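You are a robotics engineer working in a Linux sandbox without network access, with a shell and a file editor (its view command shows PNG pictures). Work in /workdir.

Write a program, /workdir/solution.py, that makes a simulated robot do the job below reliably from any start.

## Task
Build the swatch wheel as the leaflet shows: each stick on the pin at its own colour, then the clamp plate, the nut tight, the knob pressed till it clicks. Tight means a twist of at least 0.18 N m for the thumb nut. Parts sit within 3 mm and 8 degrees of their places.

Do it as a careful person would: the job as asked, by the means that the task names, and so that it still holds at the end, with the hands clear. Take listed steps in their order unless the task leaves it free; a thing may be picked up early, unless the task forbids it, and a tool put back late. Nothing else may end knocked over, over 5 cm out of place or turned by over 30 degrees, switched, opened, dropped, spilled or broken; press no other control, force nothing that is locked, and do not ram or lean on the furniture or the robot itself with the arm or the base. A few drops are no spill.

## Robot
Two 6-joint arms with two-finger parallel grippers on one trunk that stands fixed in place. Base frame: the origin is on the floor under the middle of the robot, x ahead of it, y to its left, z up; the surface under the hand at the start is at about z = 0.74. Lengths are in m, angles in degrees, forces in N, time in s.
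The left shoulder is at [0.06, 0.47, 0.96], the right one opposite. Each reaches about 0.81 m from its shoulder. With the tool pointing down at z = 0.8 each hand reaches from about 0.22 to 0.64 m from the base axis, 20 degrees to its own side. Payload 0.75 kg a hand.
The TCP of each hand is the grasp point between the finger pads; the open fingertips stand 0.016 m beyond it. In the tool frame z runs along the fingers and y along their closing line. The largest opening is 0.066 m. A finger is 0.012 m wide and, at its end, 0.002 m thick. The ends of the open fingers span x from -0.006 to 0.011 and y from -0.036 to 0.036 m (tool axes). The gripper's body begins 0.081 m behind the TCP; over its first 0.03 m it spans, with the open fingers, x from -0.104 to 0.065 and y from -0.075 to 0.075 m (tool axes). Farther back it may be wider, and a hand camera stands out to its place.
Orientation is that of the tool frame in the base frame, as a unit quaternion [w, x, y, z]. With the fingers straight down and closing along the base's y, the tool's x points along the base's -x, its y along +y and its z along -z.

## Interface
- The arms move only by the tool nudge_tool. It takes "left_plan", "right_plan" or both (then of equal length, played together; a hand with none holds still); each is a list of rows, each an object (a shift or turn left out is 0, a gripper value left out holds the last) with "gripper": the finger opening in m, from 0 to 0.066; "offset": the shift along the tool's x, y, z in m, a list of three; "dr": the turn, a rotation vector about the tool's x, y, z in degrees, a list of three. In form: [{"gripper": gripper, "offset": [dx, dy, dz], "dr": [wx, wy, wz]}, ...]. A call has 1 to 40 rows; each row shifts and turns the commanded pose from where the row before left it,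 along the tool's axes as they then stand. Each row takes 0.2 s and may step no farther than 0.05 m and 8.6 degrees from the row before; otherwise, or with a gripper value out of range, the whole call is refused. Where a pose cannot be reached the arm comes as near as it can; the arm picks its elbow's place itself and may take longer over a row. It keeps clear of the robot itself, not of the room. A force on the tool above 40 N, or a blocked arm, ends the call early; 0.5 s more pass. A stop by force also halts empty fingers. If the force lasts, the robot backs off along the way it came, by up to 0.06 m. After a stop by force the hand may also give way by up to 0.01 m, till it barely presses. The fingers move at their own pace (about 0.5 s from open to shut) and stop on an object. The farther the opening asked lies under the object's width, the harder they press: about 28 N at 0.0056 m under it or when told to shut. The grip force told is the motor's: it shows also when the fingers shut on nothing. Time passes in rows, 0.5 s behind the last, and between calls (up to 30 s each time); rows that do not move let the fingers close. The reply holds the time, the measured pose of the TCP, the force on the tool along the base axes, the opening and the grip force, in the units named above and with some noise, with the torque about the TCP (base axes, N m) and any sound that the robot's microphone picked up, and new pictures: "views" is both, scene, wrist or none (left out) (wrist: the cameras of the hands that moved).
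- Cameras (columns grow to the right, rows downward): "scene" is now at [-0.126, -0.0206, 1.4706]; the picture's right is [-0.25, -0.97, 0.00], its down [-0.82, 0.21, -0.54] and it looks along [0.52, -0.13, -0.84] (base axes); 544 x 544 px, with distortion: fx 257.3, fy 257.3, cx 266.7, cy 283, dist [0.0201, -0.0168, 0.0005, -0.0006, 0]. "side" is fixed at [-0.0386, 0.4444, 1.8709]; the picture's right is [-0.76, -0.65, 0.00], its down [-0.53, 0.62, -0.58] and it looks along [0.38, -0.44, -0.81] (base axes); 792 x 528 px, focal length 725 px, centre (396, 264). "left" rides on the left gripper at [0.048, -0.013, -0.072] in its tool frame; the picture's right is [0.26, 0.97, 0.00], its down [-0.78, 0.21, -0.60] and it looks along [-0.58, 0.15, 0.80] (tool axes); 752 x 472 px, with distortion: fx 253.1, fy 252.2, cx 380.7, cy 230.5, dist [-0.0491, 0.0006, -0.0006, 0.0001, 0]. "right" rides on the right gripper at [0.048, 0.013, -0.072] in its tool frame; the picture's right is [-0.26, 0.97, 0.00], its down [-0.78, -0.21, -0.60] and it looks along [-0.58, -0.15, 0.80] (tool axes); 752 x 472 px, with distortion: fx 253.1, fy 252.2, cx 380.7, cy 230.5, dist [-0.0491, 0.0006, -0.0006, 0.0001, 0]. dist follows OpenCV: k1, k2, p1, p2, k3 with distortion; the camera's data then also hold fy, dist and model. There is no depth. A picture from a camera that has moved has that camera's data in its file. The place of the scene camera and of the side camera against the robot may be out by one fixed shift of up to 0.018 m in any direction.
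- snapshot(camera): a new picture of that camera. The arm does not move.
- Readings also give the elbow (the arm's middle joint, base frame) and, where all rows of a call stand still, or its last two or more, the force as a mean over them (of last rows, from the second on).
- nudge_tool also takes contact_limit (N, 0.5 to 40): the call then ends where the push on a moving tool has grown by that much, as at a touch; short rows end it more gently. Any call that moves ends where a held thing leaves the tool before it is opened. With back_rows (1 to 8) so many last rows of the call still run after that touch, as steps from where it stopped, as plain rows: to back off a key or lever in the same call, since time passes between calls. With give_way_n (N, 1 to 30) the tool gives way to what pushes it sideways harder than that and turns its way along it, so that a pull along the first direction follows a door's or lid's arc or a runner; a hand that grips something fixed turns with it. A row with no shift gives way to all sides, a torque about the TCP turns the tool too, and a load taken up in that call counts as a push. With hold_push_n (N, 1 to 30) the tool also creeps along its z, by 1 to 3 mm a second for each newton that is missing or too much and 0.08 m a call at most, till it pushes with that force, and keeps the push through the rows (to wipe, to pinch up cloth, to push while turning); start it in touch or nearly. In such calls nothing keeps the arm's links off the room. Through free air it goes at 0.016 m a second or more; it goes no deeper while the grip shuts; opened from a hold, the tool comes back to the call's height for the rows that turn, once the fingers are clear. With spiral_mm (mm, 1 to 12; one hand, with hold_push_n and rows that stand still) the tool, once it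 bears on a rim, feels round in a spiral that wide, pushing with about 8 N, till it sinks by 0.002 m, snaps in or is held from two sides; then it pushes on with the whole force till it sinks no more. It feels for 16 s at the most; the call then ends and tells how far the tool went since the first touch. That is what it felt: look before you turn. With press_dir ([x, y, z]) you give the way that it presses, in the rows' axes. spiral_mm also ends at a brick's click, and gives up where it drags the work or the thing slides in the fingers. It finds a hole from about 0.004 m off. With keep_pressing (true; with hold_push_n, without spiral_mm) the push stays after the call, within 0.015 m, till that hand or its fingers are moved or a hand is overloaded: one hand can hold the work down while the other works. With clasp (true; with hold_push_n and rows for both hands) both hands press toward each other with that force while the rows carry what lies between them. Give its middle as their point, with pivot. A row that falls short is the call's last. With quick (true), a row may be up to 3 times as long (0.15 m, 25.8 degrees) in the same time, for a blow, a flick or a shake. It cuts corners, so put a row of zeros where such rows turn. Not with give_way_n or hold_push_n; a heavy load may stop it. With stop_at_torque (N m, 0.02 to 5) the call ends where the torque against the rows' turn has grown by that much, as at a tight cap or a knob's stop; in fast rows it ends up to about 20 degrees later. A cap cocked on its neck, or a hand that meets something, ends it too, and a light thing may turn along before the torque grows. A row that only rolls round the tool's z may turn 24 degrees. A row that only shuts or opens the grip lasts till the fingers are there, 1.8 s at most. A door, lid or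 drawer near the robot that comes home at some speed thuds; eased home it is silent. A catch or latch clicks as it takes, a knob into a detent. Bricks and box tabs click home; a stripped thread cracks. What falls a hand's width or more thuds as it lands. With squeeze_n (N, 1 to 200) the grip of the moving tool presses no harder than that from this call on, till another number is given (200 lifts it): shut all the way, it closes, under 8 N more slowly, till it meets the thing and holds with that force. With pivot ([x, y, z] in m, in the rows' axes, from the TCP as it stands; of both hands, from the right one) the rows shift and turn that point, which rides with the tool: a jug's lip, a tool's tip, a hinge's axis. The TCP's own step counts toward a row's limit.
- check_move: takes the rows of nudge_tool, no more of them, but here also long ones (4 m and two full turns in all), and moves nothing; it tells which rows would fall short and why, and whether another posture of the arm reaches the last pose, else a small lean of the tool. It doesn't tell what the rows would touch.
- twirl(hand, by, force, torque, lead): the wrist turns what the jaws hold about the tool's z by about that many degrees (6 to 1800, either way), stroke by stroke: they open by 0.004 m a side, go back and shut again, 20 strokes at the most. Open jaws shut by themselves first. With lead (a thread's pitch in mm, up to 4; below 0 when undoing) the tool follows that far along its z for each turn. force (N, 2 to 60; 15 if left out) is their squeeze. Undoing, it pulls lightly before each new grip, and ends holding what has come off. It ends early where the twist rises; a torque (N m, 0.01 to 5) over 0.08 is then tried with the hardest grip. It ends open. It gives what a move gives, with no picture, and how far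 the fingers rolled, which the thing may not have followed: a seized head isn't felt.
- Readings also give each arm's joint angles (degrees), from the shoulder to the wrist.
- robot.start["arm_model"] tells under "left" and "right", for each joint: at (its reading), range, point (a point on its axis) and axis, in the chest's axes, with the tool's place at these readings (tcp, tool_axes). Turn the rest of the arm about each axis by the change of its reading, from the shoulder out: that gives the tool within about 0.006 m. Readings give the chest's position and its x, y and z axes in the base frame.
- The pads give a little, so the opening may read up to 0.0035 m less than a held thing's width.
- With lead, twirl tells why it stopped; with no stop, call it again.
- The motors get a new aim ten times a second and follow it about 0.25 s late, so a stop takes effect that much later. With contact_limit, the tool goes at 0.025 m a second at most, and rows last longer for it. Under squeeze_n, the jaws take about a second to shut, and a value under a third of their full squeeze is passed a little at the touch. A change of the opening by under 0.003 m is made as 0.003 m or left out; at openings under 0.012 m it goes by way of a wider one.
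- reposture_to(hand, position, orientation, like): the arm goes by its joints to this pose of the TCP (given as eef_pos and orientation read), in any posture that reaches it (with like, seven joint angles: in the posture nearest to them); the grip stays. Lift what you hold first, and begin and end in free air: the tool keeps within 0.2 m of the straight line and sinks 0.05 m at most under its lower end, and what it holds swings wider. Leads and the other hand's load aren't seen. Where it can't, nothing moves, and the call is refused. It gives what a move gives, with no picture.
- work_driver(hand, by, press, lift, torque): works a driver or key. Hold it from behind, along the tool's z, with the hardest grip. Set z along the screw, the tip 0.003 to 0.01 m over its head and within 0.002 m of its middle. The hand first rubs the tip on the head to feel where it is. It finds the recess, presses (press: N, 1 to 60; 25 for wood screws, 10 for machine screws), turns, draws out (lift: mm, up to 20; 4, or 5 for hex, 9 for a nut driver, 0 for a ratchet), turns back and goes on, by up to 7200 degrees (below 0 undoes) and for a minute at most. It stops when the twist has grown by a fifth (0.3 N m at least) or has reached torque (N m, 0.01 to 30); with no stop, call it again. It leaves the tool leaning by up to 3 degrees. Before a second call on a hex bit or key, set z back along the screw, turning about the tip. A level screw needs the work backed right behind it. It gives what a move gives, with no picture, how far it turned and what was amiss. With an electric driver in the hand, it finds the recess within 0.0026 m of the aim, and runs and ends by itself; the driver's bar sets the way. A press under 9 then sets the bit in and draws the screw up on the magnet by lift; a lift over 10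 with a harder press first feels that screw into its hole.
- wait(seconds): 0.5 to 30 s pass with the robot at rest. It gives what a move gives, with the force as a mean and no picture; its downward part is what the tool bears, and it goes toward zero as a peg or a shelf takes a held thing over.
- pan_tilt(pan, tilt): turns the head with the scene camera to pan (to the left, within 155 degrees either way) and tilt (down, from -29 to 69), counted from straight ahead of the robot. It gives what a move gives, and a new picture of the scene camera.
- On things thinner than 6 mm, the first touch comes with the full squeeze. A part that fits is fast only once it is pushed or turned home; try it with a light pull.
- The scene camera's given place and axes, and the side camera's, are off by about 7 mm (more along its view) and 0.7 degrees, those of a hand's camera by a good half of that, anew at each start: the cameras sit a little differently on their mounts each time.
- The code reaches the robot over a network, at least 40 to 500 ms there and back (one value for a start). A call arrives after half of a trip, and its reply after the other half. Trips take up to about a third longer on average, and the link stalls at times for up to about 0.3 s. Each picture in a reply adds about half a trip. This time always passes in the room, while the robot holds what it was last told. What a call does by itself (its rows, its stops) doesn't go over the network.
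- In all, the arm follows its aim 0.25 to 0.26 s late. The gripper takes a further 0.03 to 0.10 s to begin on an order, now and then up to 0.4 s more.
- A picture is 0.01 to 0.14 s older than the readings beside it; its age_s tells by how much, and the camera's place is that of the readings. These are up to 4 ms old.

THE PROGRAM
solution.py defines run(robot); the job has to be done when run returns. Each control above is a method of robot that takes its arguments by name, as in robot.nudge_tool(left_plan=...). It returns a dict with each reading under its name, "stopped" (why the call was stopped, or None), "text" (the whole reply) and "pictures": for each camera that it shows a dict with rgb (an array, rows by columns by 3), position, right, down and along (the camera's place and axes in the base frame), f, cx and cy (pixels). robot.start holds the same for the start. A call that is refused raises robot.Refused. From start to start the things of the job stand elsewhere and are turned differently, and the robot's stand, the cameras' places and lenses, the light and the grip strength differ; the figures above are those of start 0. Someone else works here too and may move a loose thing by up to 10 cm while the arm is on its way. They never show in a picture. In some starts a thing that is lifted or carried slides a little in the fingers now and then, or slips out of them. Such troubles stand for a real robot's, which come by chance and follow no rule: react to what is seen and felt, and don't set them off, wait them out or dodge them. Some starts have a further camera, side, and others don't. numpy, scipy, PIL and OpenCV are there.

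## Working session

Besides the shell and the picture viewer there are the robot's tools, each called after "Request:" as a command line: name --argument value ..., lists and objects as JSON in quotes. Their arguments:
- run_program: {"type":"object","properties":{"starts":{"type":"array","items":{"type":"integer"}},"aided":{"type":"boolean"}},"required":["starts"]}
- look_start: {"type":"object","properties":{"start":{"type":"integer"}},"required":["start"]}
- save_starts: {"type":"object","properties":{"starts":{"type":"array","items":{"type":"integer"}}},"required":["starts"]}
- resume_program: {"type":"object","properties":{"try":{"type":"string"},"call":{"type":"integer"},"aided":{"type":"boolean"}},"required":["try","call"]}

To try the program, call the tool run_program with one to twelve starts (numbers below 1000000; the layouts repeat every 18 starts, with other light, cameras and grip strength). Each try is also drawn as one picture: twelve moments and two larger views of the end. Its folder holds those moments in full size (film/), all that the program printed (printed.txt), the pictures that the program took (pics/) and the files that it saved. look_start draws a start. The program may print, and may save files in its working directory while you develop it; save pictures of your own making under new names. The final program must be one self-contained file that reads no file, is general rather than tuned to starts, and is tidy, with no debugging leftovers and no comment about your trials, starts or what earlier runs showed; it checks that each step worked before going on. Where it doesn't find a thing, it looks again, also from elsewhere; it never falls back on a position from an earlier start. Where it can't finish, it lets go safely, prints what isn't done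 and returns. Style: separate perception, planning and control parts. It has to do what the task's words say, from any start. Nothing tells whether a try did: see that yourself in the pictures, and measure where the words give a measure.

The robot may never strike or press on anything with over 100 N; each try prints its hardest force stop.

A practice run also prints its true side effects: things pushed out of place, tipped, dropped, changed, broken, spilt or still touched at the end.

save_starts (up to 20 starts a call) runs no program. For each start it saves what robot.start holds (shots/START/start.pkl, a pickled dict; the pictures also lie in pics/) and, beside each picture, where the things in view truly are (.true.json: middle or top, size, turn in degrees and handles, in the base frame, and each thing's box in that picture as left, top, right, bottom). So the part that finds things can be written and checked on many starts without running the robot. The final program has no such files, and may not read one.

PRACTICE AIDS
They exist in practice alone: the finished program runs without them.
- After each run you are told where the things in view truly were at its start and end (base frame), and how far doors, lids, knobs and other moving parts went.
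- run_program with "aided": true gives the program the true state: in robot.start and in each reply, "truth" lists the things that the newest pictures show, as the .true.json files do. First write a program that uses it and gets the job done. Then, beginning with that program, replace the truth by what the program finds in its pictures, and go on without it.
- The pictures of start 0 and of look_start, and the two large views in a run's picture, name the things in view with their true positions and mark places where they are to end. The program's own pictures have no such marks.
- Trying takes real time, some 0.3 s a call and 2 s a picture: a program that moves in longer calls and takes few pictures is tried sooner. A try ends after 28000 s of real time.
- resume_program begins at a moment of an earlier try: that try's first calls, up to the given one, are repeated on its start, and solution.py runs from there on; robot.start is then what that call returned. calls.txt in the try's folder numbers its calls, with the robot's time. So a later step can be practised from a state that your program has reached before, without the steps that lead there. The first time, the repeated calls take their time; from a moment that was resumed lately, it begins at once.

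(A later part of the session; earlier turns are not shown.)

Request:
run_program --starts '[130,141,142,143,144,145,146,147,148,149,150,151]' --aided true

```text
start 130: the program ran to its end; ended at 811 s after 584 calls; force stops 0; side effects: none; picture: runs/042_start130/film.png
truly, at the start (base frame, m): swatch wheel base middle [0.57, -0.015, 0.784], turned -88.0 degrees; swatch stick middle [0.508, -0.256, 0.759], turned -179.0 degrees; swatch stick middle [0.496, 0.295, 0.759], turned 180.0 degrees; swatch stick middle [0.507, -0.186, 0.759], turned -179.0 degrees; swatch stick middle [0.496, 0.225, 0.759], turned 180.0 degrees; swatch stick middle [0.509, -0.326, 0.759], turned -179.0 degrees; swatch stick middle [0.496, 0.33, 0.759], turned 180.0 degrees; swatch stick middle [0.507, -0.221, 0.759], turned -179.0 degrees; swatch stick middle [0.496, 0.19, 0.759], turned 180.0 degrees; swatch stick middle [0.508, -0.291, 0.759], turned -179.0 degrees; swatch stick middle [0.496, 0.26, 0.759], turned 180.0 degrees; clamp plate middle [0.627, 0.232, 0.756], turned 88.0 degrees; thumb nut middle [0.62, -0.188, 0.752], turned -152.0 degrees; gem knob middle [0.576, -0.41, 0.752], turned -26.0 degrees; right swatch board middle [0.557, -0.256, 0.748], turned -89.0 degrees; left swatch board middle [0.545, 0.26, 0.748], turned -90.0 degrees
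truly, at the end (base frame, m): swatch wheel base middle [0.343, -0.002, 0.784], turned -89.0 degrees; swatch stick middle [0.412, 0.0, 0.786], turned 1.0 degrees; swatch stick middle [0.4, -0.042, 0.786], turned -34.0 degrees; swatch stick middle [0.365, -0.068, 0.786], turned -71.0 degrees; swatch stick middle [0.323, -0.068, 0.786], turned -106.0 degrees; swatch stick middle [0.288, -0.044, 0.786], turned -143.0 degrees; swatch stick middle [0.273, -0.004, 0.786], turned -179.0 degrees; swatch stick middle [0.286, 0.037, 0.786], turned 145.0 degrees; swatch stick middle [0.32, 0.063, 0.786], turned 109.0 degrees; swatch stick middle [0.363, 0.065, 0.786], turned 73.0 degrees; swatch stick middle [0.398, 0.04, 0.786], turned 38.0 degrees; clamp plate middle [0.343, -0.003, 0.797], turned 46.0 degrees; thumb nut middle [0.343, -0.002, 0.812], turned -160.0 degrees; gem knob middle [0.343, -0.002, 0.833], turned 27.0 degrees; left swatch board middle [0.545, 0.26, 0.748], turned -90.0 degrees; right swatch board middle [0.558, -0.257, 0.748], turned -90.0 degrees
, 4.0] g 0.0 26 tw 0.03
  [577 803] r 2 [342.5  -1.2 862.5] e [ 0.1 -0.3  0.4  0.2 -0.5 -0. ] q [59 46 56  0 77  0] F [4.8, 6.4, 12.1] g 0.0 26 tw 0.03
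  [578 804] r 2 [342.6  -0.5 862.5] e [ 0.1 -0.1  0.8  0.2 -0.8  0.1] q [59 46 57  0 77  0] F [5.4, 7.0, 15.5] g 0.0 26 tw 0.03
  [579 805] r 2 [342.1  -1.3 861.7] e [ 0.   0.5  0.3  0.3 -0.6  0.1] q [59 45 58  0 76  0] F [5.2, 6.9, 18.0] g 0.0 25 tw 0.02 heard: snap
  [580 806] r 2 [342.1  -1.7 861.7] e [ 0.  -1.5 -0.4  0.1  0.  -0.2] q [59 45 58  0 76  0] F [-1.8, -1.2, -0.5] g 0.0 25 tw 0.01
  [581 807] r 4 [341.8  -2.6 882.9] e [ 0.1 -2.6 -1.4  0.   0.8  0. ] q [59 44 56  0 79  0] F [0.2, -1.3, -6.0] g 0.0 26 tw 0.01
  [582 808] r 1 [342.   -2.1 884.6] e [ 0.1 -2.7 -1.   0.   0.4 -0. ] q [59 44 56  0 80  0] F [0.3, -1.1, -5.4] g 66.0 0 tw -0.01
# recover
  [583 809] r 1 [342.   -2.1 884.6] e [ 0.1 -2.7 -1.   0.   0.4 -0. ] q [59 44 56  0 80  0] F [0.2, -0.9, -5.5] g 66.0 0 tw -0.01
  [584 811] r repost [ 351.1 -459.7  899.8] e None q [  3  -4 127   0  56   3] F [9.3, 0.7, -1.0] g 66.0 0 tw -0.02
The swatch wheel is built.
cpu 58

start 141: the program ran to its end; ended at 991 s after 622 calls; force stops 1, the hardest at 55 N; side effects: none; picture: runs/042_start141/film.png
truly, at the start (base frame, m): swatch wheel base middle [0.581, -0.009, 0.784], turned -24.0 degrees; swatch stick middle [0.499, -0.272, 0.759], turned 178.0 degrees; swatch stick middle [0.496, 0.295, 0.759], turned 180.0 degrees; swatch stick middle [0.501, -0.202, 0.759], turned 178.0 degrees; swatch stick middle [0.496, 0.225, 0.759], turned 180.0 degrees; swatch stick middle [0.497, -0.342, 0.759], turned 178.0 degrees; swatch stick middle [0.496, 0.33, 0.759], turned 180.0 degrees; swatch stick middle [0.5, -0.237, 0.759], turned 178.0 degrees; swatch stick middle [0.496, 0.19, 0.759], turned 180.0 degrees; swatch stick middle [0.498, -0.307, 0.759], turned 178.0 degrees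; swatch stick middle [0.496, 0.26, 0.759], turned 180.0 degrees; clamp plate middle [0.621, 0.22, 0.756], turned 117.0 degrees; thumb nut middle [0.597, -0.24, 0.752], turned -110.0 degrees; gem knob middle [0.578, -0.444, 0.752], turned 170.0 degrees; right swatch board middle [0.548, -0.274, 0.748], turned -92.0 degrees; left swatch board middle [0.545, 0.26, 0.748], turned -90.0 degrees
truly, at the end (base frame, m): swatch wheel base middle [0.313, 0.002, 0.784], turned -44.0 degrees; swatch stick middle [0.361, 0.052, 0.786], turned 45.0 degrees; swatch stick middle [0.381, 0.014, 0.786], turned 10.0 degrees; swatch stick middle [0.375, -0.028, 0.786], turned -27.0 degrees; swatch stick middle [0.345, -0.059, 0.786], turned -62.0 degrees; swatch stick middle [0.302, -0.066, 0.786], turned -99.0 degrees; swatch stick middle [0.264, -0.047, 0.786], turned -134.0 degrees; swatch stick middle [0.244, -0.009, 0.786], turned -170.0 degrees; swatch stick middle [0.25, 0.032, 0.786], turned 154.0 degrees; swatch stick middle [0.28, 0.064, 0.786], turned 117.0 degrees; swatch stick middle [0.322, 0.07, 0.786], turned 82.0 degrees; clamp plate middle [0.313, 0.003, 0.797], turned 75.0 degrees; thumb nut middle [0.313, 0.002, 0.812], turned -108.0 degrees; gem knob middle [0.313, 0.002, 0.833], turned -131.0 degrees; right swatch board middle [0.549, -0.274, 0.748], turned -92.0 degrees; left swatch board middle [0.545, 0.26, 0.748], turned -90.0 degrees
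7, -6.1, -1.0] g 0.0 0 tw -0.01 stops so far: 1, the hardest at 55 N stopped in row 3 (right hand): the force on the tool passed its limit at 55 N (the readings are from after the stop); the commanded pose is now the measured one
  [618 984] r 2 [319.6   7.2 864.3] e [ 0.  -1.4 -0.1 -0.1 -0.2 -0.1] q [63 42 63 -4 73  1] F [2.0, 5.2, -2.3] g 0.0 0 tw -0.00 heard: snap stops so far: 1, the hardest at 55 N
  [619 986] r 4 [320.1  10.4 899.8] e [-0.  -1.7 -0.2  0.1  0.1  0. ] q [63 40 60 -4 77  0] F [0.6, 0.1, -6.0] g 0.0 0 tw -0.01 stops so far: 1, the hardest at 55 N
  [620 987] r 1 [320.1   9.8 901.4] e [ 0.  -1.5 -0.3  0.1 -0.   0.1] q [63 40 60 -4 77  0] F [4.3, 7.0, -3.2] g 65.9 0 tw 0.03 stops so far: 1, the hardest at 55 N
# recover
  [621 988] r 1 [320.1   9.8 901.4] e [ 0.  -1.5 -0.3  0.1 -0.   0.1] q [63 40 60 -4 77  0] F [3.8, 7.5, -2.6] g 65.9 0 tw 0.04 stops so far: 1, the hardest at 55 N
  [622 990] r repost [ 352.9 -459.7  900.7] e None q [  4  -2 126  -5  58   5] F [8.9, 0.5, -0.9] g 65.9 0 tw -0.03 stops so far: 1, the hardest at 55 N
The swatch wheel is built.
cpu 56

start 142: the program ran to its end; ended at 824 s after 607 calls; force stops 0; side effects: none; picture: runs/042_start142/film.png
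truly, at the start (base frame, m): swatch wheel base middle [0.565, 0.011, 0.784], turned 22.0 degrees; swatch stick middle [0.502, -0.264, 0.759], turned -173.0 degrees; swatch stick middle [0.496, 0.295, 0.759], turned 180.0 degrees; swatch stick middle [0.493, -0.194, 0.759], turned -173.0 degrees; swatch stick middle [0.496, 0.225, 0.759], turned 180.0 degrees; swatch stick middle [0.51, -0.333, 0.759], turned -173.0 degrees; swatch stick middle [0.496, 0.33, 0.759], turned 180.0 degrees; swatch stick middle [0.498, -0.229, 0.759], turned -173.0 degrees; swatch stick middle [0.496, 0.19, 0.759], turned 180.0 degrees; swatch stick middle [0.506, -0.298, 0.759], turned -173.0 degrees; swatch stick middle [0.496, 0.26, 0.759], turned 180.0 degrees; clamp plate middle [0.628, 0.283, 0.756], turned 107.0 degrees; thumb nut middle [0.601, -0.211, 0.752], turned -83.0 degrees; gem knob middle [0.614, -0.332, 0.758], turned -166.0 degrees; right swatch board middle [0.551, -0.258, 0.748], turned -83.0 degrees; left swatch board middle [0.545, 0.26, 0.748], turned -90.0 degrees
truly, at the end (base frame, m): swatch wheel base middle [0.336, -0.003, 0.784], turned 43.0 degrees; swatch stick middle [0.288, 0.048, 0.786], turned 133.0 degrees; swatch stick middle [0.327, 0.066, 0.786], turned 97.0 degrees; swatch stick middle [0.37, 0.058, 0.786], turned 61.0 degrees; swatch stick middle [0.399, 0.027, 0.786], turned 25.0 degrees; swatch stick middle [0.404, -0.016, 0.786], turned -11.0 degrees; swatch stick middle [0.384, -0.054, 0.786], turned -47.0 degrees; swatch stick middle [0.345, -0.072, 0.786], turned -83.0 degrees; swatch stick middle [0.303, -0.064, 0.786], turned -118.0 degrees; swatch stick middle [0.274, -0.032, 0.786], turned -155.0 degrees; swatch stick middle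 [0.268, 0.01, 0.786], turned 170.0 degrees; clamp plate middle [0.336, -0.003, 0.797], turned 63.0 degrees; thumb nut middle [0.336, -0.003, 0.812], turned -90.0 degrees; gem knob middle [0.336, -0.003, 0.833], turned -124.0 degrees; left swatch board middle [0.545, 0.26, 0.748], turned -90.0 degrees; right swatch board middle [0.551, -0.258, 0.748], turned -83.0 degrees
3.9, 5.5] g 0.0 26 tw 0.00
  [600 816] r 2 [338.4   0.6 863.3] e [-0.  -0.3  0.6  0.2 -0.9 -0. ] q [59 46 56  1 80 -1] F [2.6, 4.6, 10.5] g 0.0 26 tw 0.03
  [601 816] r 2 [338.5   1.2 863. ] e [-0.   0.1  0.6  0.1 -0.8  0. ] q [59 46 57  2 79 -1] F [3.4, 6.4, 15.5] g 0.0 26 tw -0.01
  [602 818] r 2 [338.1   1.3 862.2] e [-0.1  0.4  0.6  0.1 -0.9 -0. ] q [59 45 57  2 78 -1] F [3.0, 4.8, 18.7] g 0.0 26 tw 0.00 heard: snap
  [603 819] r 2 [338.2   0.9 862.3] e [-0.  -1.3 -0.7  0.1  0.2 -0. ] q [59 45 58  2 78 -1] F [3.5, 5.2, 0.6] g 0.0 26 tw -0.01
  [604 820] r 4 [337.8  -0.6 885.4] e [ 0.  -2.4 -1.4  0.1  0.5 -0.1] q [59 44 56  1 81 -1] F [0.8, -1.2, -6.2] g 0.0 26 tw -0.04
  [605 821] r 1 [337.8  -0.6 885.6] e [ 0.  -2.4 -1.4  0.1  0.5 -0.1] q [59 44 56  1 81 -1] F [1.2, 2.1, -6.0] g 66.0 0 tw 0.04
# recover
  [606 822] r 1 [337.8  -0.6 885.6] e [ 0.  -2.4 -1.4  0.1  0.5 -0.1] q [59 44 56  1 81 -1] F [0.9, 1.9, -4.5] g 66.0 0 tw -0.02
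  [607 824] r repost [ 352.1 -459.1  901.7] e None q [  0  -4 126   2  58  -1] F [8.7, 1.2, -0.7] g 66.0 0 tw -0.04
The swatch wheel is built.
cpu 57

start 143: the program ran to its end; ended at 764 s after 570 calls; force stops 0; side effects: none; picture: runs/042_start143/film.png
truly, at the start (base frame, m): swatch wheel base middle [0.576, 0.032, 0.784], turned 153.0 degrees; swatch stick middle [0.495, -0.261, 0.759], turned -178.0 degrees; swatch stick middle [0.491, 0.322, 0.759], turned -172.0 degrees; swatch stick middle [0.493, -0.191, 0.759], turned -178.0 degrees; swatch stick middle [0.501, 0.253, 0.759], turned -172.0 degrees; swatch stick middle [0.498, -0.331, 0.759], turned -178.0 degrees; swatch stick middle [0.486, 0.357, 0.759], turned -172.0 degrees; swatch stick middle [0.494, -0.226, 0.759], turned -178.0 degrees; swatch stick middle [0.505, 0.218, 0.759], turned -172.0 degrees; swatch stick middle [0.497, -0.296, 0.759], turned -178.0 degrees; swatch stick middle [0.496, 0.287, 0.759], turned -172.0 degrees; clamp plate middle [0.616, 0.31, 0.756], turned 82.0 degrees; thumb nut middle [0.619, -0.232, 0.752], turned -10.0 degrees; gem knob middle [0.539, -0.438, 0.752], turned 14.0 degrees; right swatch board middle [0.545, -0.259, 0.748], turned -88.0 degrees
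truly, at the end (base frame, m): swatch wheel base middle [0.312, 0.003, 0.784], turned 144.0 degrees; swatch stick middle [0.271, -0.053, 0.786], turned -126.0 degrees; swatch stick middle [0.246, -0.019, 0.786], turned -162.0 degrees; swatch stick middle [0.246, 0.023, 0.786], turned 162.0 degrees; swatch stick middle [0.271, 0.058, 0.786], turned 127.0 degrees; swatch stick middle [0.311, 0.072, 0.786], turned 90.0 degrees; swatch stick middle [0.352, 0.058, 0.786], turned 55.0 degrees; swatch stick middle [0.378, 0.025, 0.786], turned 18.0 degrees; swatch stick middle [0.378, -0.018, 0.786], turned -17.0 degrees; swatch stick middle [0.353, -0.053, 0.786], turned -54.0 degrees; swatch stick middle [0.312, -0.067, 0.786], turned -90.0 degrees; clamp plate middle [0.311, 0.002, 0.797], turned 35.0 degrees; thumb nut middle [0.312, 0.003, 0.812], turned -3.0 degrees; gem knob middle [0.312, 0.003, 0.833], turned 72.0 degrees; left swatch board middle [0.545, 0.294, 0.748], turned -82.0 degrees; right swatch board middle [0.545, -0.259, 0.748], turned -88.0 degrees
.02
  [563 757] r 2 [310.4   2.3 846.9] e [ 0.2  0.1  0.4  0.2 -0.8  0.2] q [62 41 69  1 66  0] F [2.6, 3.0, 14.5] g 22.7 32 tw -0.01 heard: snap
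  [564 758] r 2 [310.5   2.2 847.1] e [ 0.  -1.4 -0.4 -0.  -0.  -0.2] q [62 41 69  1 66  0] F [1.3, 2.0, 1.9] g 22.7 31 tw -0.03
  [565 758] r 1 [310.7   2.1 847. ] e [ 0.  -1.3 -0.5  0.1  0.2 -0.2] q [62 41 69  1 66  0] F [2.6, 5.2, 0.3] g 32.5 0 tw -0.01
  [566 760] r 5 [309.5   1.1 878.6] e [ 0.  -2.6 -1.3 -0.1  0.6 -0.2] q [62 39 67  1 70  1] F [-0.1, 0.0, -5.7] g 32.5 0 tw -0.05
  [567 761] r 1 [310.2   1.9 880.8] e [ 0.  -2.5 -1.1 -0.   0.5 -0.2] q [62 38 67  1 70  1] F [1.6, 2.8, -4.6] g 65.5 0 tw -0.01
  [568] picture
    find_wheel True -> [310.8   1.3 783.9] tilt(0.1 0.1) yaw -127.9 s0.85 n175
    height_on_post gem knob -> 0.03955449560789792
# recover
  [569 762] r 1 [310.2   1.9 880.8] e [ 0.  -2.5 -1.1 -0.   0.5 -0.2] q [62 38 67  1 70  1] F [1.6, 3.6, -4.3] g 65.5 0 tw -0.00
  [570 764] r repost [ 352.  -459.4  900.5] e None q [  1  -5 129   3  54   0] F [10.5, -0.5, -0.9] g 65.5 0 tw -0.02
The swatch wheel is built.
cpu 56

start 144: the program ran to its end; ended at 1138 s after 686 calls; force stops 0; side effects: none; picture: runs/042_start144/film.png
truly, at the start (base frame, m): swatch wheel base middle [0.546, -0.11, 0.784], turned 180.0 degrees; swatch stick middle [0.495, -0.36, 0.759], turned 180.0 degrees; swatch stick middle [0.509, 0.19, 0.759], turned -180.0 degrees; swatch stick middle [0.495, -0.29, 0.759], turned 180.0 degrees; swatch stick middle [0.509, 0.12, 0.759], turned -180.0 degrees; swatch stick middle [0.495, -0.43, 0.759], turned 180.0 degrees; swatch stick middle [0.508, 0.225, 0.759], turned -180.0 degrees; swatch stick middle [0.495, -0.325, 0.759], turned 180.0 degrees; swatch stick middle [0.509, 0.085, 0.759], turned -180.0 degrees; swatch stick middle [0.495, -0.395, 0.759], turned 180.0 degrees; swatch stick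 middle [0.509, 0.155, 0.759], turned -180.0 degrees; clamp plate middle [0.628, 0.13, 0.756], turned -112.0 degrees; thumb nut middle [0.62, -0.334, 0.752], turned 38.0 degrees; gem knob middle [0.616, -0.515, 0.752], turned -162.0 degrees; right swatch board middle [0.545, -0.36, 0.748], turned -90.0 degrees; left swatch board middle [0.558, 0.155, 0.748], turned -90.0 degrees
truly, at the end (base frame, m): swatch wheel base middle [0.312, -0.012, 0.784], turned 171.0 degrees; swatch stick middle [0.301, -0.08, 0.786], turned -99.0 degrees; swatch stick middle [0.263, -0.06, 0.786], turned -136.0 degrees; swatch stick middle [0.243, -0.022, 0.786], turned -171.0 degrees; swatch stick middle [0.25, 0.02, 0.786], turned 154.0 degrees; swatch stick middle [0.28, 0.051, 0.786], turned 117.0 degrees; swatch stick middle [0.323, 0.057, 0.786], turned 80.0 degrees; swatch stick middle [0.361, 0.038, 0.786], turned 45.0 degrees; swatch stick middle [0.38, -0.001, 0.786], turned 9.0 degrees; swatch stick middle [0.373, -0.043, 0.786], turned -27.0 degrees; swatch stick middle [0.343, -0.073, 0.786], turned -63.0 degrees; clamp plate middle [0.311, -0.011, 0.797], turned -142.0 degrees; thumb nut middle [0.312, -0.012, 0.812], turned 42.0 degrees; gem knob middle [0.312, -0.012, 0.833], turned -96.0 degrees; right swatch board middle [0.546, -0.367, 0.748], turned -92.0 degrees; left swatch board middle [0.558, 0.155, 0.748], turned -90.0 degrees
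] g 0.0 22 tw 0.02
  [679 1128] r 2 [314.6  -0.  864.1] e [ 0.1 -0.3 -0.1  0.2 -0.2  0.1] q [61 40 68  1 71  1] F [4.3, 5.7, 8.9] g 0.0 22 tw 0.03
  [680 1129] r 2 [315.    0.7 864.1] e [ 0.1 -0.1  0.4  0.2 -0.7  0.1] q [61 40 68  1 71  1] F [3.2, 5.6, 15.1] g 0.0 22 tw 0.05
  [681 1131] r 2 [314.7   0.4 863.1] e [ 0.1  0.3  0.2  0.2 -0.7  0.1] q [61 40 68  1 70  1] F [3.8, 5.5, 18.0] g 0.0 22 tw 0.01 heard: snap
  [682 1132] r 2 [314.7  -0.2 863.3] e [ 0.  -1.4 -0.6 -0.   0.   0. ] q [61 39 68  1 70  1] F [-1.2, -2.3, 0.1] g 0.0 21 tw -0.02
  [683 1133] r 4 [314.5  -1.3 885.5] e [ 0.1 -2.7 -1.1 -0.2  0.4  0.4] q [61 38 67  1 73  1] F [-1.2, -0.6, -5.8] g 0.0 21 tw 0.03
  [684 1135] r 1 [314.9  -1.7 885.7] e [ 0.1 -2.7 -1.   0.   0.3  0.1] q [61 38 66  1 74  1] F [1.9, 2.8, -5.3] g 65.7 0 tw -0.02
# recover
  [685 1136] r 1 [314.9  -1.7 885.7] e [ 0.1 -2.7 -1.   0.   0.3  0.1] q [61 38 66  1 74  1] F [1.7, 1.9, -5.5] g 65.7 0 tw -0.02
  [686 1138] r repost [ 352.4 -459.3  900.2] e None q [  1  -6 130   2  54   1] F [8.7, 1.2, -1.3] g 65.7 0 tw 0.07
The swatch wheel is built.
cpu 88

start 145: the program ran to its end; ended at 1065 s after 639 calls; force stops 0; side effects: none; picture: runs/042_start145/film.png
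truly, at the start (base frame, m): swatch wheel base middle [0.586, 0.042, 0.784], turned 93.0 degrees; swatch stick middle [0.501, -0.264, 0.759], turned -176.0 degrees; swatch stick middle [0.497, 0.298, 0.759], turned -176.0 degrees; swatch stick middle [0.497, -0.194, 0.759], turned -176.0 degrees; swatch stick middle [0.502, 0.228, 0.759], turned -176.0 degrees; swatch stick middle [0.505, -0.333, 0.759], turned -176.0 degrees; swatch stick middle [0.495, 0.333, 0.759], turned -176.0 degrees; swatch stick middle [0.499, -0.229, 0.759], turned -176.0 degrees; swatch stick middle [0.505, 0.194, 0.759], turned -176.0 degrees; swatch stick middle [0.503, -0.298, 0.759], turned -176.0 degrees; swatch stick middle [0.5, 0.263, 0.759], turned -176.0 degrees; clamp plate middle [0.627, 0.237, 0.756], turned -85.0 degrees; thumb nut middle [0.623, -0.181, 0.752], turned 0.0 degrees; gem knob middle [0.59, -0.322, 0.758], turned 81.0 degrees; left swatch board middle [0.549, 0.267, 0.748], turned -86.0 degrees; right swatch board middle [0.55, -0.26, 0.748], turned -86.0 degrees
truly, at the end (base frame, m): swatch wheel base middle [0.307, -0.001, 0.784], turned 80.0 degrees; swatch stick middle [0.239, 0.011, 0.786], turned 170.0 degrees; swatch stick middle [0.259, 0.049, 0.786], turned 134.0 degrees; swatch stick middle [0.297, 0.067, 0.786], turned 98.0 degrees; swatch stick middle [0.339, 0.06, 0.786], turned 62.0 degrees; swatch stick middle [0.369, 0.029, 0.786], turned 25.0 degrees; swatch stick middle [0.375, -0.013, 0.786], turned -9.0 degrees; swatch stick middle [0.355, -0.051, 0.786], turned -46.0 degrees; swatch stick middle [0.316, -0.07, 0.786], turned -82.0 degrees; swatch stick middle [0.274, -0.062, 0.786], turned -118.0 degrees; swatch stick middle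 [0.244, -0.032, 0.786], turned -153.0 degrees; clamp plate middle [0.306, -0.001, 0.797], turned -134.0 degrees; thumb nut middle [0.307, -0.001, 0.812], turned 2.0 degrees; gem knob middle [0.307, -0.001, 0.833], turned 127.0 degrees; left swatch board middle [0.549, 0.267, 0.748], turned -86.0 degrees; right swatch board middle [0.55, -0.26, 0.748], turned -86.0 degrees
g 0.0 20 tw 0.02
  [632 1054] r 2 [305.8   2.  864.4] e [ 0.2 -0.4  0.2  0.  -0.3  0.2] q [61 41 65  4 73 -3] F [3.0, 3.1, 5.4] g 0.0 21 tw 0.00
  [633 1056] r 2 [305.8   2.5 864. ] e [ 0.2 -0.1  0.5 -0.  -0.7  0.3] q [61 41 65  4 73 -3] F [4.2, 7.5, 13.9] g 0.0 21 tw 0.07
  [634 1057] r 2 [305.6   2.  863.3] e [ 0.2  0.3  0.4 -0.1 -0.9  0.2] q [61 41 66  4 72 -3] F [4.1, 5.9, 16.8] g 0.0 21 tw -0.03 heard: snap
  [635 1058] r 2 [305.5   1.8 863.5] e [-0.  -1.4 -0.5  0.1  0.1 -0.1] q [61 41 66  4 72 -3] F [0.4, 1.2, -0.6] g 0.0 21 tw -0.02
  [636 1060] r 4 [305.2   0.4 886.6] e [-0.  -2.6 -1.  -0.1  0.2  0.5] q [61 39 64  4 76 -3] F [-0.2, -0.2, -5.6] g 0.0 21 tw 0.04
  [637 1061] r 1 [305.6   0.9 889.5] e [-0.  -2.5 -0.7 -0.2 -0.1  0.1] q [61 39 64  4 76 -2] F [-0.5, -0.7, -5.5] g 65.9 0 tw -0.03
# recover
  [638 1062] r 1 [305.6   0.9 889.5] e [-0.  -2.5 -0.7 -0.2 -0.1  0.1] q [61 39 64  4 76 -2] F [0.2, -0.6, -4.9] g 65.9 0 tw 0.02
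  [639 1065] r repost [ 352.  -459.3  900.5] e None q [  0  -5 128   5  55  -3] F [9.6, 0.1, -0.9] g 65.9 0 tw 0.03
The swatch wheel is built.
cpu 64

start 146: the program ran to its end; ended at 930 s after 657 calls; force stops 0; side effects: none; picture: runs/042_start146/film.png
truly, at the start (base frame, m): swatch wheel base middle [0.567, 0.048, 0.784], turned -90.0 degrees; swatch stick middle [0.521, -0.208, 0.759], turned 176.0 degrees; swatch stick middle [0.513, 0.371, 0.759], turned -168.0 degrees; swatch stick middle [0.526, -0.138, 0.759], turned 176.0 degrees; swatch stick middle [0.528, 0.303, 0.759], turned -168.0 degrees; swatch stick middle [0.517, -0.278, 0.759], turned 176.0 degrees; swatch stick middle [0.506, 0.405, 0.759], turned -168.0 degrees; swatch stick middle [0.523, -0.173, 0.759], turned 176.0 degrees; swatch stick middle [0.535, 0.268, 0.759], turned -168.0 degrees; swatch stick middle [0.519, -0.243, 0.759], turned 176.0 degrees; swatch stick middle [0.52, 0.337, 0.759], turned -168.0 degrees; clamp plate middle [0.619, 0.384, 0.756], turned 109.0 degrees; thumb nut middle [0.622, -0.131, 0.752], turned -138.0 degrees; gem knob middle [0.598, -0.282, 0.758], turned -59.0 degrees; left swatch board middle [0.569, 0.347, 0.748], turned -78.0 degrees; right swatch board middle [0.571, -0.211, 0.748], turned -94.0 degrees
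truly, at the end (base frame, m): swatch wheel base middle [0.302, -0.003, 0.784], turned -95.0 degrees; swatch stick middle [0.371, -0.009, 0.786], turned -5.0 degrees; swatch stick middle [0.354, -0.049, 0.786], turned -40.0 degrees; swatch stick middle [0.317, -0.071, 0.786], turned -78.0 degrees; swatch stick middle [0.275, -0.067, 0.786], turned -113.0 degrees; swatch stick middle [0.243, -0.039, 0.786], turned -149.0 degrees; swatch stick middle [0.233, 0.003, 0.786], turned 175.0 degrees; swatch stick middle [0.249, 0.042, 0.786], turned 139.0 degrees; swatch stick middle [0.286, 0.065, 0.786], turned 103.0 degrees; swatch stick middle [0.329, 0.06, 0.786], turned 67.0 degrees; swatch stick middle [0.361, 0.032, 0.786], turned 31.0 degrees; clamp plate middle [0.301, -0.004, 0.797], turned 48.0 degrees; thumb nut middle [0.302, -0.003, 0.812], turned -133.0 degrees; gem knob middle [0.302, -0.003, 0.833], turned -19.0 degrees; left swatch board middle [0.569, 0.347, 0.748], turned -78.0 degrees; right swatch board middle [0.571, -0.211, 0.748], turned -94.0 degrees
, 3.5] g 0.0 22 tw 0.06
  [650 922] r 2 [302.4   3.3 863.8] e [ 0.2 -0.3 -0.   0.  -0.1  0.4] q [64 41 65 -2 73  0] F [1.6, 3.7, 3.7] g 0.0 23 tw 0.05
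  [651 923] r 2 [302.5   4.1 863.6] e [ 0.1 -0.   0.3  0.2 -0.4  0.3] q [64 41 65 -2 72  0] F [1.3, 2.7, 7.6] g 0.0 23 tw 0.05
  [652 924] r 2 [302.6   4.2 862.6] e [ 0.1  0.2  0.4  0.  -0.6  0.4] q [64 41 66 -2 72  0] F [5.0, 7.9, 16.9] g 0.0 23 tw 0.01 heard: snap
  [653 925] r 2 [302.3   3.9 862.6] e [ 0.  -1.5 -0.3 -0.  -0.1 -0.1] q [64 41 66 -2 72  0] F [-4.9, -8.4, -2.5] g 0.0 23 tw 0.01
  [654 926] r 4 [301.8   2.7 882.4] e [ 0.  -2.6 -1.7  0.1  1.1 -0.1] q [64 40 64 -2 75  0] F [-1.2, -1.5, -5.8] g 0.0 23 tw -0.04
  [655 927] r 1 [301.8   2.5 883.5] e [ 0.  -2.7 -1.4  0.1  0.7 -0.1] q [64 40 64 -2 75  0] F [-0.5, -2.3, -6.2] g 65.8 0 tw 0.05
# recover
  [656 928] r 1 [301.8   2.5 883.5] e [ 0.  -2.7 -1.4  0.1  0.7 -0.1] q [64 40 64 -2 75  0] F [-1.3, -2.8, -5.6] g 65.8 0 tw 0.01
  [657 930] r repost [ 351.1 -459.5  899.4] e None q [  4  -4 128  -3  55   4] F [9.6, 1.6, -0.1] g 65.8 0 tw -0.03
The swatch wheel is built.
cpu 76

start 147: the program ran to its end; ended at 1012 s after 643 calls; force stops 0; side effects: none; picture: runs/042_start147/film.png
truly, at the start (base frame, m): swatch wheel base middle [0.575, -0.034, 0.784], turned -161.0 degrees; swatch stick middle [0.495, -0.26, 0.759], turned 180.0 degrees; swatch stick middle [0.496, 0.295, 0.759], turned 180.0 degrees; swatch stick middle [0.495, -0.19, 0.759], turned 180.0 degrees; swatch stick middle [0.496, 0.225, 0.759], turned 180.0 degrees; swatch stick middle [0.495, -0.33, 0.759], turned 180.0 degrees; swatch stick middle [0.496, 0.33, 0.759], turned 180.0 degrees; swatch stick middle [0.495, -0.225, 0.759], turned 180.0 degrees; swatch stick middle [0.496, 0.19, 0.759], turned 180.0 degrees; swatch stick middle [0.495, -0.295, 0.759], turned 180.0 degrees; swatch stick middle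 [0.496, 0.26, 0.759], turned 180.0 degrees; clamp plate middle [0.627, 0.213, 0.756], turned 150.0 degrees; thumb nut middle [0.625, -0.202, 0.752], turned 57.0 degrees; gem knob middle [0.534, -0.435, 0.752], turned -95.0 degrees; right swatch board middle [0.545, -0.26, 0.748], turned -90.0 degrees; left swatch board middle [0.545, 0.26, 0.748], turned -90.0 degrees
truly, at the end (base frame, m): swatch wheel base middle [0.307, -0.001, 0.784], turned -154.0 degrees; swatch stick middle [0.338, -0.063, 0.786], turned -64.0 degrees; swatch stick middle [0.295, -0.068, 0.786], turned -100.0 degrees; swatch stick middle [0.257, -0.049, 0.786], turned -136.0 degrees; swatch stick middle [0.238, -0.01, 0.786], turned -172.0 degrees; swatch stick middle [0.246, 0.031, 0.786], turned 152.0 degrees; swatch stick middle [0.277, 0.061, 0.786], turned 116.0 degrees; swatch stick middle [0.319, 0.067, 0.786], turned 80.0 degrees; swatch stick middle [0.357, 0.048, 0.786], turned 44.0 degrees; swatch stick middle [0.376, 0.009, 0.786], turned 8.0 degrees; swatch stick middle [0.369, -0.033, 0.786], turned -27.0 degrees; clamp plate middle [0.307, 0.0, 0.797], turned 105.0 degrees; thumb nut middle [0.307, -0.001, 0.812], turned 45.0 degrees; gem knob middle [0.307, -0.001, 0.833], turned -42.0 degrees; left swatch board middle [0.545, 0.26, 0.748], turned -90.0 degrees; right swatch board middle [0.545, -0.26, 0.748], turned -90.0 degrees
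g 0.0 26 tw -0.01
  [636 1002] r 2 [311.3   4.6 862.9] e [ 0.1 -0.3  0.7  0.3 -0.8 -0.1] q [60 41 64  7 76 -3] F [1.6, 1.2, 9.8] g 0.0 26 tw -0.00
  [637 1003] r 2 [311.3   4.7 862.6] e [ 0.1  0.2  0.5  0.2 -0.8 -0.1] q [60 41 64  7 75 -3] F [3.1, 6.7, 15.9] g 0.0 26 tw 0.00
  [638 1004] r 2 [311.    4.8 861.8] e [ 0.   0.3  0.9  0.3 -1.3 -0.2] q [60 41 64  7 75 -3] F [0.6, 2.6, 18.5] g 0.0 25 tw -0.03 heard: snap
  [639 1006] r 2 [311.5   4.4 861.9] e [ 0.1 -1.4 -0.5  0.   0.2  0. ] q [60 41 65  7 75 -3] F [2.2, 3.8, 0.7] g 0.0 26 tw -0.02
  [640 1007] r 4 [312.3   4.5 883.5] e [ 0.1 -3.2 -0.2 -0.2 -0.1  0.5] q [60 40 62  6 79 -3] F [-0.2, -0.3, -4.2] g 0.0 26 tw 0.01
  [641 1008] r 1 [313.3   4.2 885.5] e [ 0.1 -3.1 -0.1  0.1 -0.2  0.1] q [59 40 62  6 79 -2] F [4.6, 8.2, -1.9] g 66.1 0 tw -0.00
# recover
  [642 1009] r 1 [313.3   4.2 885.5] e [ 0.1 -3.1 -0.1  0.1 -0.2  0.1] q [59 40 62  6 79 -2] F [4.8, 8.6, -2.8] g 66.1 0 tw 0.04
  [643 1012] r repost [ 351.1 -459.2  900.2] e None q [ -4  -5 127   8  58  -7] F [8.8, -0.1, -1.2] g 66.1 0 tw -0.06
The swatch wheel is built.
cpu 60

start 148: the program ran to its end; ended at 865 s after 614 calls; force stops 0; side effects: none; picture: runs/042_start148/film.png
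truly, at the start (base frame, m): swatch wheel base middle [0.57, -0.015, 0.784], turned -88.0 degrees; swatch stick middle [0.508, -0.256, 0.759], turned -179.0 degrees; swatch stick middle [0.496, 0.295, 0.759], turned 180.0 degrees; swatch stick middle [0.507, -0.186, 0.759], turned -179.0 degrees; swatch stick middle [0.496, 0.225, 0.759], turned 180.0 degrees; swatch stick middle [0.509, -0.326, 0.759], turned -179.0 degrees; swatch stick middle [0.496, 0.33, 0.759], turned 180.0 degrees; swatch stick middle [0.507, -0.221, 0.759], turned -179.0 degrees; swatch stick middle [0.496, 0.19, 0.759], turned 180.0 degrees; swatch stick middle [0.508, -0.291, 0.759], turned -179.0 degrees; swatch stick middle [0.496, 0.26, 0.759], turned 180.0 degrees; clamp plate middle [0.627, 0.232, 0.756], turned 88.0 degrees; thumb nut middle [0.62, -0.188, 0.752], turned -152.0 degrees; gem knob middle [0.576, -0.41, 0.752], turned -26.0 degrees; left swatch board middle [0.545, 0.26, 0.748], turned -90.0 degrees; right swatch board middle [0.557, -0.256, 0.748], turned -89.0 degrees
truly, at the end (base frame, m): swatch wheel base middle [0.314, 0.004, 0.784], turned -114.0 degrees; swatch stick middle [0.378, -0.024, 0.786], turned -24.0 degrees; swatch stick middle [0.349, -0.056, 0.786], turned -59.0 degrees; swatch stick middle [0.307, -0.065, 0.786], turned -96.0 degrees; swatch stick middle [0.268, -0.048, 0.786], turned -131.0 degrees; swatch stick middle [0.247, -0.01, 0.786], turned -168.0 degrees; swatch stick middle [0.25, 0.032, 0.786], turned 157.0 degrees; swatch stick middle [0.279, 0.065, 0.786], turned 120.0 degrees; swatch stick middle [0.321, 0.073, 0.786], turned 84.0 degrees; swatch stick middle [0.36, 0.056, 0.786], turned 48.0 degrees; swatch stick middle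 [0.382, 0.019, 0.786], turned 13.0 degrees; clamp plate middle [0.314, 0.004, 0.797], turned 31.0 degrees; thumb nut middle [0.314, 0.004, 0.812], turned -170.0 degrees; gem knob middle [0.314, 0.004, 0.833], turned 36.0 degrees; left swatch board middle [0.545, 0.26, 0.748], turned -90.0 degrees; right swatch board middle [0.557, -0.256, 0.748], turned -89.0 degrees
2, 6.5] g 0.0 24 tw 0.04
  [607 856] r 2 [314.2   5.7 863.4] e [-0.  -0.   0.3  0.3 -0.5  0.1] q [62 44 60  0 76  0] F [2.7, 3.4, 10.3] g 0.0 24 tw 0.03
  [608 857] r 2 [314.3   6.3 863.3] e [-0.   0.3  0.3  0.3 -0.6  0.2] q [62 44 61  0 75  0] F [4.3, 6.6, 16.9] g 0.0 25 tw 0.08
  [609 858] r 2 [314.    6.8 862.8] e [-0.1  0.6  0.6  0.3 -0.8  0.1] q [62 44 61  0 75  0] F [4.9, 5.5, 18.1] g 0.0 25 tw -0.01 heard: snap
  [610 859] r 2 [313.4   6.4 862.6] e [-0.1 -1.4 -0.5  0.  -0.1 -0.1] q [62 44 61  0 75  0] F [-3.1, -6.9, -1.8] g 0.0 24 tw 0.00
  [611 860] r 4 [313.1   5.9 886.3] e [-0.1 -2.7 -0.9  0.1  0.2 -0.1] q [62 42 59  0 78  0] F [0.2, -0.6, -5.2] g 0.0 24 tw -0.01
  [612 862] r 1 [314.    7.3 889.3] e [-0.1 -2.4 -0.7  0.   0.4 -0.2] q [62 42 59  0 78  0] F [8.3, 15.3, -1.1] g 66.0 0 tw 0.02
# recover
  [613 862] r 1 [314.    7.3 889.3] e [-0.1 -2.4 -0.7  0.   0.4 -0.2] q [62 42 59  0 78  0] F [8.5, 14.9, -0.4] g 66.0 0 tw 0.01
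  [614 865] r repost [ 352.8 -459.5  901.9] e None q [  2  -4 127   0  56   3] F [9.3, 1.0, -0.5] g 66.0 0 tw 0.05
The swatch wheel is built.
cpu 54

start 149: the program ran to its end; ended at 861 s after 600 calls; force stops 0; side effects: none; picture: runs/042_start149/film.png
truly, at the start (base frame, m): swatch wheel base middle [0.574, 0.028, 0.784], turned 126.0 degrees; swatch stick middle [0.495, -0.26, 0.759], turned 180.0 degrees; swatch stick middle [0.499, 0.297, 0.759], turned -177.0 degrees; swatch stick middle [0.495, -0.19, 0.759], turned 180.0 degrees; swatch stick middle [0.503, 0.227, 0.759], turned -177.0 degrees; swatch stick middle [0.495, -0.33, 0.759], turned 180.0 degrees; swatch stick middle [0.497, 0.332, 0.759], turned -177.0 degrees; swatch stick middle [0.495, -0.225, 0.759], turned 180.0 degrees; swatch stick middle [0.505, 0.192, 0.759], turned -177.0 degrees; swatch stick middle [0.495, -0.295, 0.759], turned 180.0 degrees; swatch stick middle [0.501, 0.262, 0.759], turned -177.0 degrees; clamp plate middle [0.605, 0.268, 0.756], turned -87.0 degrees; thumb nut middle [0.6, -0.22, 0.752], turned -90.0 degrees; gem knob middle [0.553, -0.406, 0.752], turned 64.0 degrees; right swatch board middle [0.545, -0.26, 0.748], turned -90.0 degrees; left swatch board middle [0.55, 0.265, 0.748], turned -87.0 degrees
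truly, at the end (base frame, m): swatch wheel base middle [0.314, 0.018, 0.784], turned -65.0 degrees; swatch stick middle [0.377, 0.047, 0.786], turned 26.0 degrees; swatch stick middle [0.382, 0.005, 0.786], turned -10.0 degrees; swatch stick middle [0.362, -0.033, 0.786], turned -47.0 degrees; swatch stick middle [0.324, -0.051, 0.786], turned -83.0 degrees; swatch stick middle [0.282, -0.044, 0.786], turned -118.0 degrees; swatch stick middle [0.252, -0.013, 0.786], turned -154.0 degrees; swatch stick middle [0.246, 0.03, 0.786], turned 169.0 degrees; swatch stick middle [0.267, 0.068, 0.786], turned 134.0 degrees; swatch stick middle [0.306, 0.086, 0.786], turned 97.0 degrees; swatch stick middle [0.347, 0.078, 0.786], turned 63.0 degrees; clamp plate middle [0.314, 0.018, 0.797], turned 27.0 degrees; thumb nut middle [0.314, 0.018, 0.812], turned 71.0 degrees; gem knob middle [0.314, 0.018, 0.833], turned 121.0 degrees; right swatch board middle [0.545, -0.26, 0.748], turned -90.0 degrees; left swatch board middle [0.55, 0.265, 0.748], turned -87.0 degrees
 [593 853] r 2 [317.6  13.1 847.8] e [ 0.1 -0.1  0.4  0.3 -0.8  0.1] q [64 48 56 -6 76  1] F [3.5, 6.1, 15.1] g 22.6 33 tw 0.03 heard: snap
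  [594 854] r 2 [317.4  13.2 847.8] e [ 0.  -1.4 -0.5 -0.1  0.1 -0. ] q [64 48 56 -6 75  1] F [-5.6, -12.2, -5.5] g 22.6 34 tw 0.01
  [595 855] r 1 [317.1  12.7 848.9] e [ 0.  -1.4 -0.4 -0.1 -0.2 -0. ] q [64 48 56 -6 76  1] F [-5.6, -10.2, -1.5] g 32.6 0 tw 0.01
  [596 857] r 5 [316.3  12.7 881.9] e [ 0.  -2.7 -0.8 -0.   0.3 -0.4] q [64 46 53 -6 81  1] F [0.5, -1.0, -4.0] g 32.6 0 tw -0.04
  [597 858] r 1 [316.   13.2 882.7] e [ 0.  -2.8 -0.6 -0.2  0.1  0.2] q [64 46 53 -5 81  0] F [-0.7, -1.6, -4.8] g 65.5 0 tw -0.04
  [598] picture
    find_wheel True -> [316.2  10.1 784.6] tilt(0.0 0.1) yaw 28.1 s0.91 n191
    height_on_post gem knob -> 0.03879046719140522
# recover
  [599 859] r 1 [316.   13.2 882.7] e [ 0.  -2.8 -0.6 -0.2  0.1  0.2] q [64 46 53 -5 81  0] F [-1.3, -2.4, -5.3] g 65.5 0 tw -0.03
  [600 861] r repost [ 352.7 -459.7  902.1] e None q [  7  -2 126  -6  57   8] F [9.0, 2.2, -0.4] g 65.5 0 tw -0.02
The swatch wheel is built.
cpu 55

start 150: the program ran to its end; ended at 898 s after 642 calls; force stops 1, the hardest at 51 N; side effects: none; picture: runs/042_start150/film.png
truly, at the start (base frame, m): swatch wheel base middle [0.572, -0.036, 0.784], turned 63.0 degrees; swatch stick middle [0.495, -0.31, 0.759], turned 180.0 degrees; swatch stick middle [0.49, 0.24, 0.759], turned -160.0 degrees; swatch stick middle [0.495, -0.24, 0.759], turned 180.0 degrees; swatch stick middle [0.514, 0.174, 0.759], turned -160.0 degrees; swatch stick middle [0.495, -0.38, 0.759], turned 180.0 degrees; swatch stick middle [0.478, 0.273, 0.759], turned -160.0 degrees; swatch stick middle [0.495, -0.275, 0.759], turned 180.0 degrees; swatch stick middle [0.526, 0.142, 0.759], turned -160.0 degrees; swatch stick middle [0.495, -0.345, 0.759], turned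 180.0 degrees; swatch stick middle [0.502, 0.207, 0.759], turned -160.0 degrees; clamp plate middle [0.6, 0.243, 0.756], turned -70.0 degrees; thumb nut middle [0.6, -0.27, 0.752], turned -90.0 degrees; gem knob middle [0.525, -0.449, 0.752], turned -110.0 degrees; left swatch board middle [0.548, 0.224, 0.748], turned -70.0 degrees; right swatch board middle [0.545, -0.31, 0.748], turned -90.0 degrees
truly, at the end (base frame, m): swatch wheel base middle [0.303, 0.007, 0.784], turned 45.0 degrees; swatch stick middle [0.254, 0.056, 0.786], turned 135.0 degrees; swatch stick middle [0.292, 0.075, 0.786], turned 99.0 degrees; swatch stick middle [0.334, 0.069, 0.786], turned 63.0 degrees; swatch stick middle [0.365, 0.038, 0.786], turned 27.0 degrees; swatch stick middle [0.371, -0.004, 0.786], turned -9.0 degrees; swatch stick middle [0.352, -0.042, 0.786], turned -45.0 degrees; swatch stick middle [0.314, -0.062, 0.786], turned -81.0 degrees; swatch stick middle [0.271, -0.055, 0.786], turned -117.0 degrees; swatch stick middle [0.241, -0.024, 0.786], turned -153.0 degrees; swatch stick middle [0.234, 0.018, 0.786], turned 171.0 degrees; clamp plate middle [0.303, 0.007, 0.797], turned -116.0 degrees; thumb nut middle [0.303, 0.007, 0.812], turned -89.0 degrees; gem knob middle [0.303, 0.007, 0.833], turned -52.0 degrees; right swatch board middle [0.545, -0.31, 0.748], turned -90.0 degrees; left swatch board middle [0.548, 0.224, 0.748], turned -70.0 degrees
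, -0.8, -0.5] g 0.0 0 tw 0.01 heard: snap stops so far: 1, the hardest at 51 N stopped in row 2 (right hand): the force on the tool passed its limit at 51 N (the readings are from after the stop); the commanded pose is now the measured one
  [638 892] r 2 [312.6   9.1 863.9] e [-0.1 -1.3 -0.5  0.2  0.  -0.1] q [61 41 64  3 73 -6] F [3.8, 6.2, -2.9] g 0.0 0 tw 0.02 stops so far: 1, the hardest at 51 N
  [639 893] r 4 [313.4  10.2 901.2] e [-0.  -1.4 -0.6  0.2 -0.   0.2] q [61 39 62  3 77 -6] F [-0.6, -1.1, -4.9] g 0.0 0 tw 0.02 stops so far: 1, the hardest at 51 N
  [640 895] r 1 [313.7  10.4 902.7] e [-0.  -1.3 -0.4  0.2 -0.2 -0.2] q [61 39 62  3 77 -5] F [3.9, 4.4, -3.1] g 66.0 0 tw -0.02 stops so far: 1, the hardest at 51 N
# recover
  [641 895] r 1 [313.7  10.4 902.7] e [-0.  -1.3 -0.4  0.2 -0.2 -0.2] q [61 39 62  3 77 -5] F [3.3, 3.7, -3.5] g 66.0 0 tw -0.01 stops so far: 1, the hardest at 51 N
  [642 898] r repost [ 351.4 -459.2  900.3] e None q [ -1  -3 125   4  59  -7] F [9.6, 0.9, -0.9] g 66.0 0 tw -0.03 stops so far: 1, the hardest at 51 N
The swatch wheel is built.
cpu 60

start 151: the program ran to its end; ended at 897 s after 646 calls; force stops 0; side effects: none; picture: runs/042_start151/film.png
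truly, at the start (base frame, m): swatch wheel base middle [0.57, -0.005, 0.784], turned 98.0 degrees; swatch stick middle [0.492, -0.319, 0.759], turned 179.0 degrees; swatch stick middle [0.508, 0.241, 0.759], turned -176.0 degrees; swatch stick middle [0.493, -0.249, 0.759], turned 179.0 degrees; swatch stick middle [0.513, 0.171, 0.759], turned -176.0 degrees; swatch stick middle [0.491, -0.389, 0.759], turned 179.0 degrees; swatch stick middle [0.505, 0.276, 0.759], turned -176.0 degrees; swatch stick middle [0.493, -0.284, 0.759], turned 179.0 degrees; swatch stick middle [0.516, 0.137, 0.759], turned -176.0 degrees; swatch stick middle [0.492, -0.354, 0.759], turned 179.0 degrees; swatch stick middle [0.51, 0.206, 0.759], turned -176.0 degrees; clamp plate middle [0.615, 0.214, 0.756], turned -86.0 degrees; thumb nut middle [0.621, -0.269, 0.752], turned 138.0 degrees; gem knob middle [0.587, -0.477, 0.752], turned 93.0 degrees; left swatch board middle [0.56, 0.21, 0.748], turned -86.0 degrees; right swatch board middle [0.542, -0.32, 0.748], turned -91.0 degrees
truly, at the end (base frame, m): swatch wheel base middle [0.307, 0.002, 0.784], turned 88.0 degrees; swatch stick middle [0.237, 0.005, 0.786], turned 178.0 degrees; swatch stick middle [0.252, 0.044, 0.786], turned 142.0 degrees; swatch stick middle [0.287, 0.069, 0.786], turned 107.0 degrees; swatch stick middle [0.33, 0.068, 0.786], turned 70.0 degrees; swatch stick middle [0.364, 0.042, 0.786], turned 34.0 degrees; swatch stick middle [0.376, 0.001, 0.786], turned -1.0 degrees; swatch stick middle [0.362, -0.039, 0.786], turned -38.0 degrees; swatch stick middle [0.326, -0.064, 0.786], turned -74.0 degrees; swatch stick middle [0.283, -0.063, 0.786], turned -110.0 degrees; swatch stick middle [0.249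, -0.037, 0.786], turned -146.0 degrees; clamp plate middle [0.307, 0.003, 0.797], turned -132.0 degrees; thumb nut middle [0.307, 0.002, 0.812], turned 130.0 degrees; gem knob middle [0.307, 0.002, 0.833], turned 156.0 degrees; right swatch board middle [0.542, -0.32, 0.748], turned -91.0 degrees; left swatch board middle [0.56, 0.21, 0.748], turned -86.0 degrees
 tw 0.01
  [639 889] r 2 [308.    2.5 845.9] e [ 0.2  0.1  0.6  0.2 -0.9  0.1] q [63 44 63 -2 74  1] F [4.5, 6.6, 17.9] g 22.4 32 tw 0.04 heard: snap
  [640 890] r 2 [307.8   2.5 845.9] e [ 0.  -1.6 -0.1  0.  -0.3 -0.1] q [63 44 63 -2 74  1] F [-4.0, -7.1, -1.1] g 22.4 32 tw 0.03
  [641 891] r 1 [307.8   2.5 845.9] e [ 0.  -1.6 -0.1  0.  -0.3 -0.1] q [63 44 63 -2 74  1] F [2.2, 3.2, 1.2] g 33.4 0 tw 0.03
  [642 893] r 5 [307.2   1.8 876.3] e [ 0.  -2.8 -1.1 -0.   0.6 -0.3] q [63 43 60 -2 79  1] F [-0.4, -1.2, -7.1] g 33.4 0 tw -0.02
  [643 894] r 1 [307.3   1.8 876.4] e [ 0.  -2.9 -1.1 -0.   0.6 -0.3] q [63 43 60 -2 79  1] F [2.8, 4.8, 0.7] g 65.9 0 tw 0.04
  [644] picture
    find_wheel True -> [306.2  -1.4 783.1] tilt(0.0 0.1) yaw 177.4 s0.95 n189
    height_on_post gem knob -> 0.03875692456003765
# recover
  [645 895] r 1 [307.3   1.8 876.4] e [ 0.  -2.9 -1.1 -0.   0.6 -0.3] q [63 43 60 -2 79  1] F [2.6, 4.7, 1.8] g 65.9 0 tw -0.00
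  [646 897] r repost [ 351.7 -458.8  900. ] e None q [  3  -2 126  -1  57   4] F [10.9, 1.9, -0.9] g 65.9 0 tw 0.04
The swatch wheel is built.
cpu 56
```

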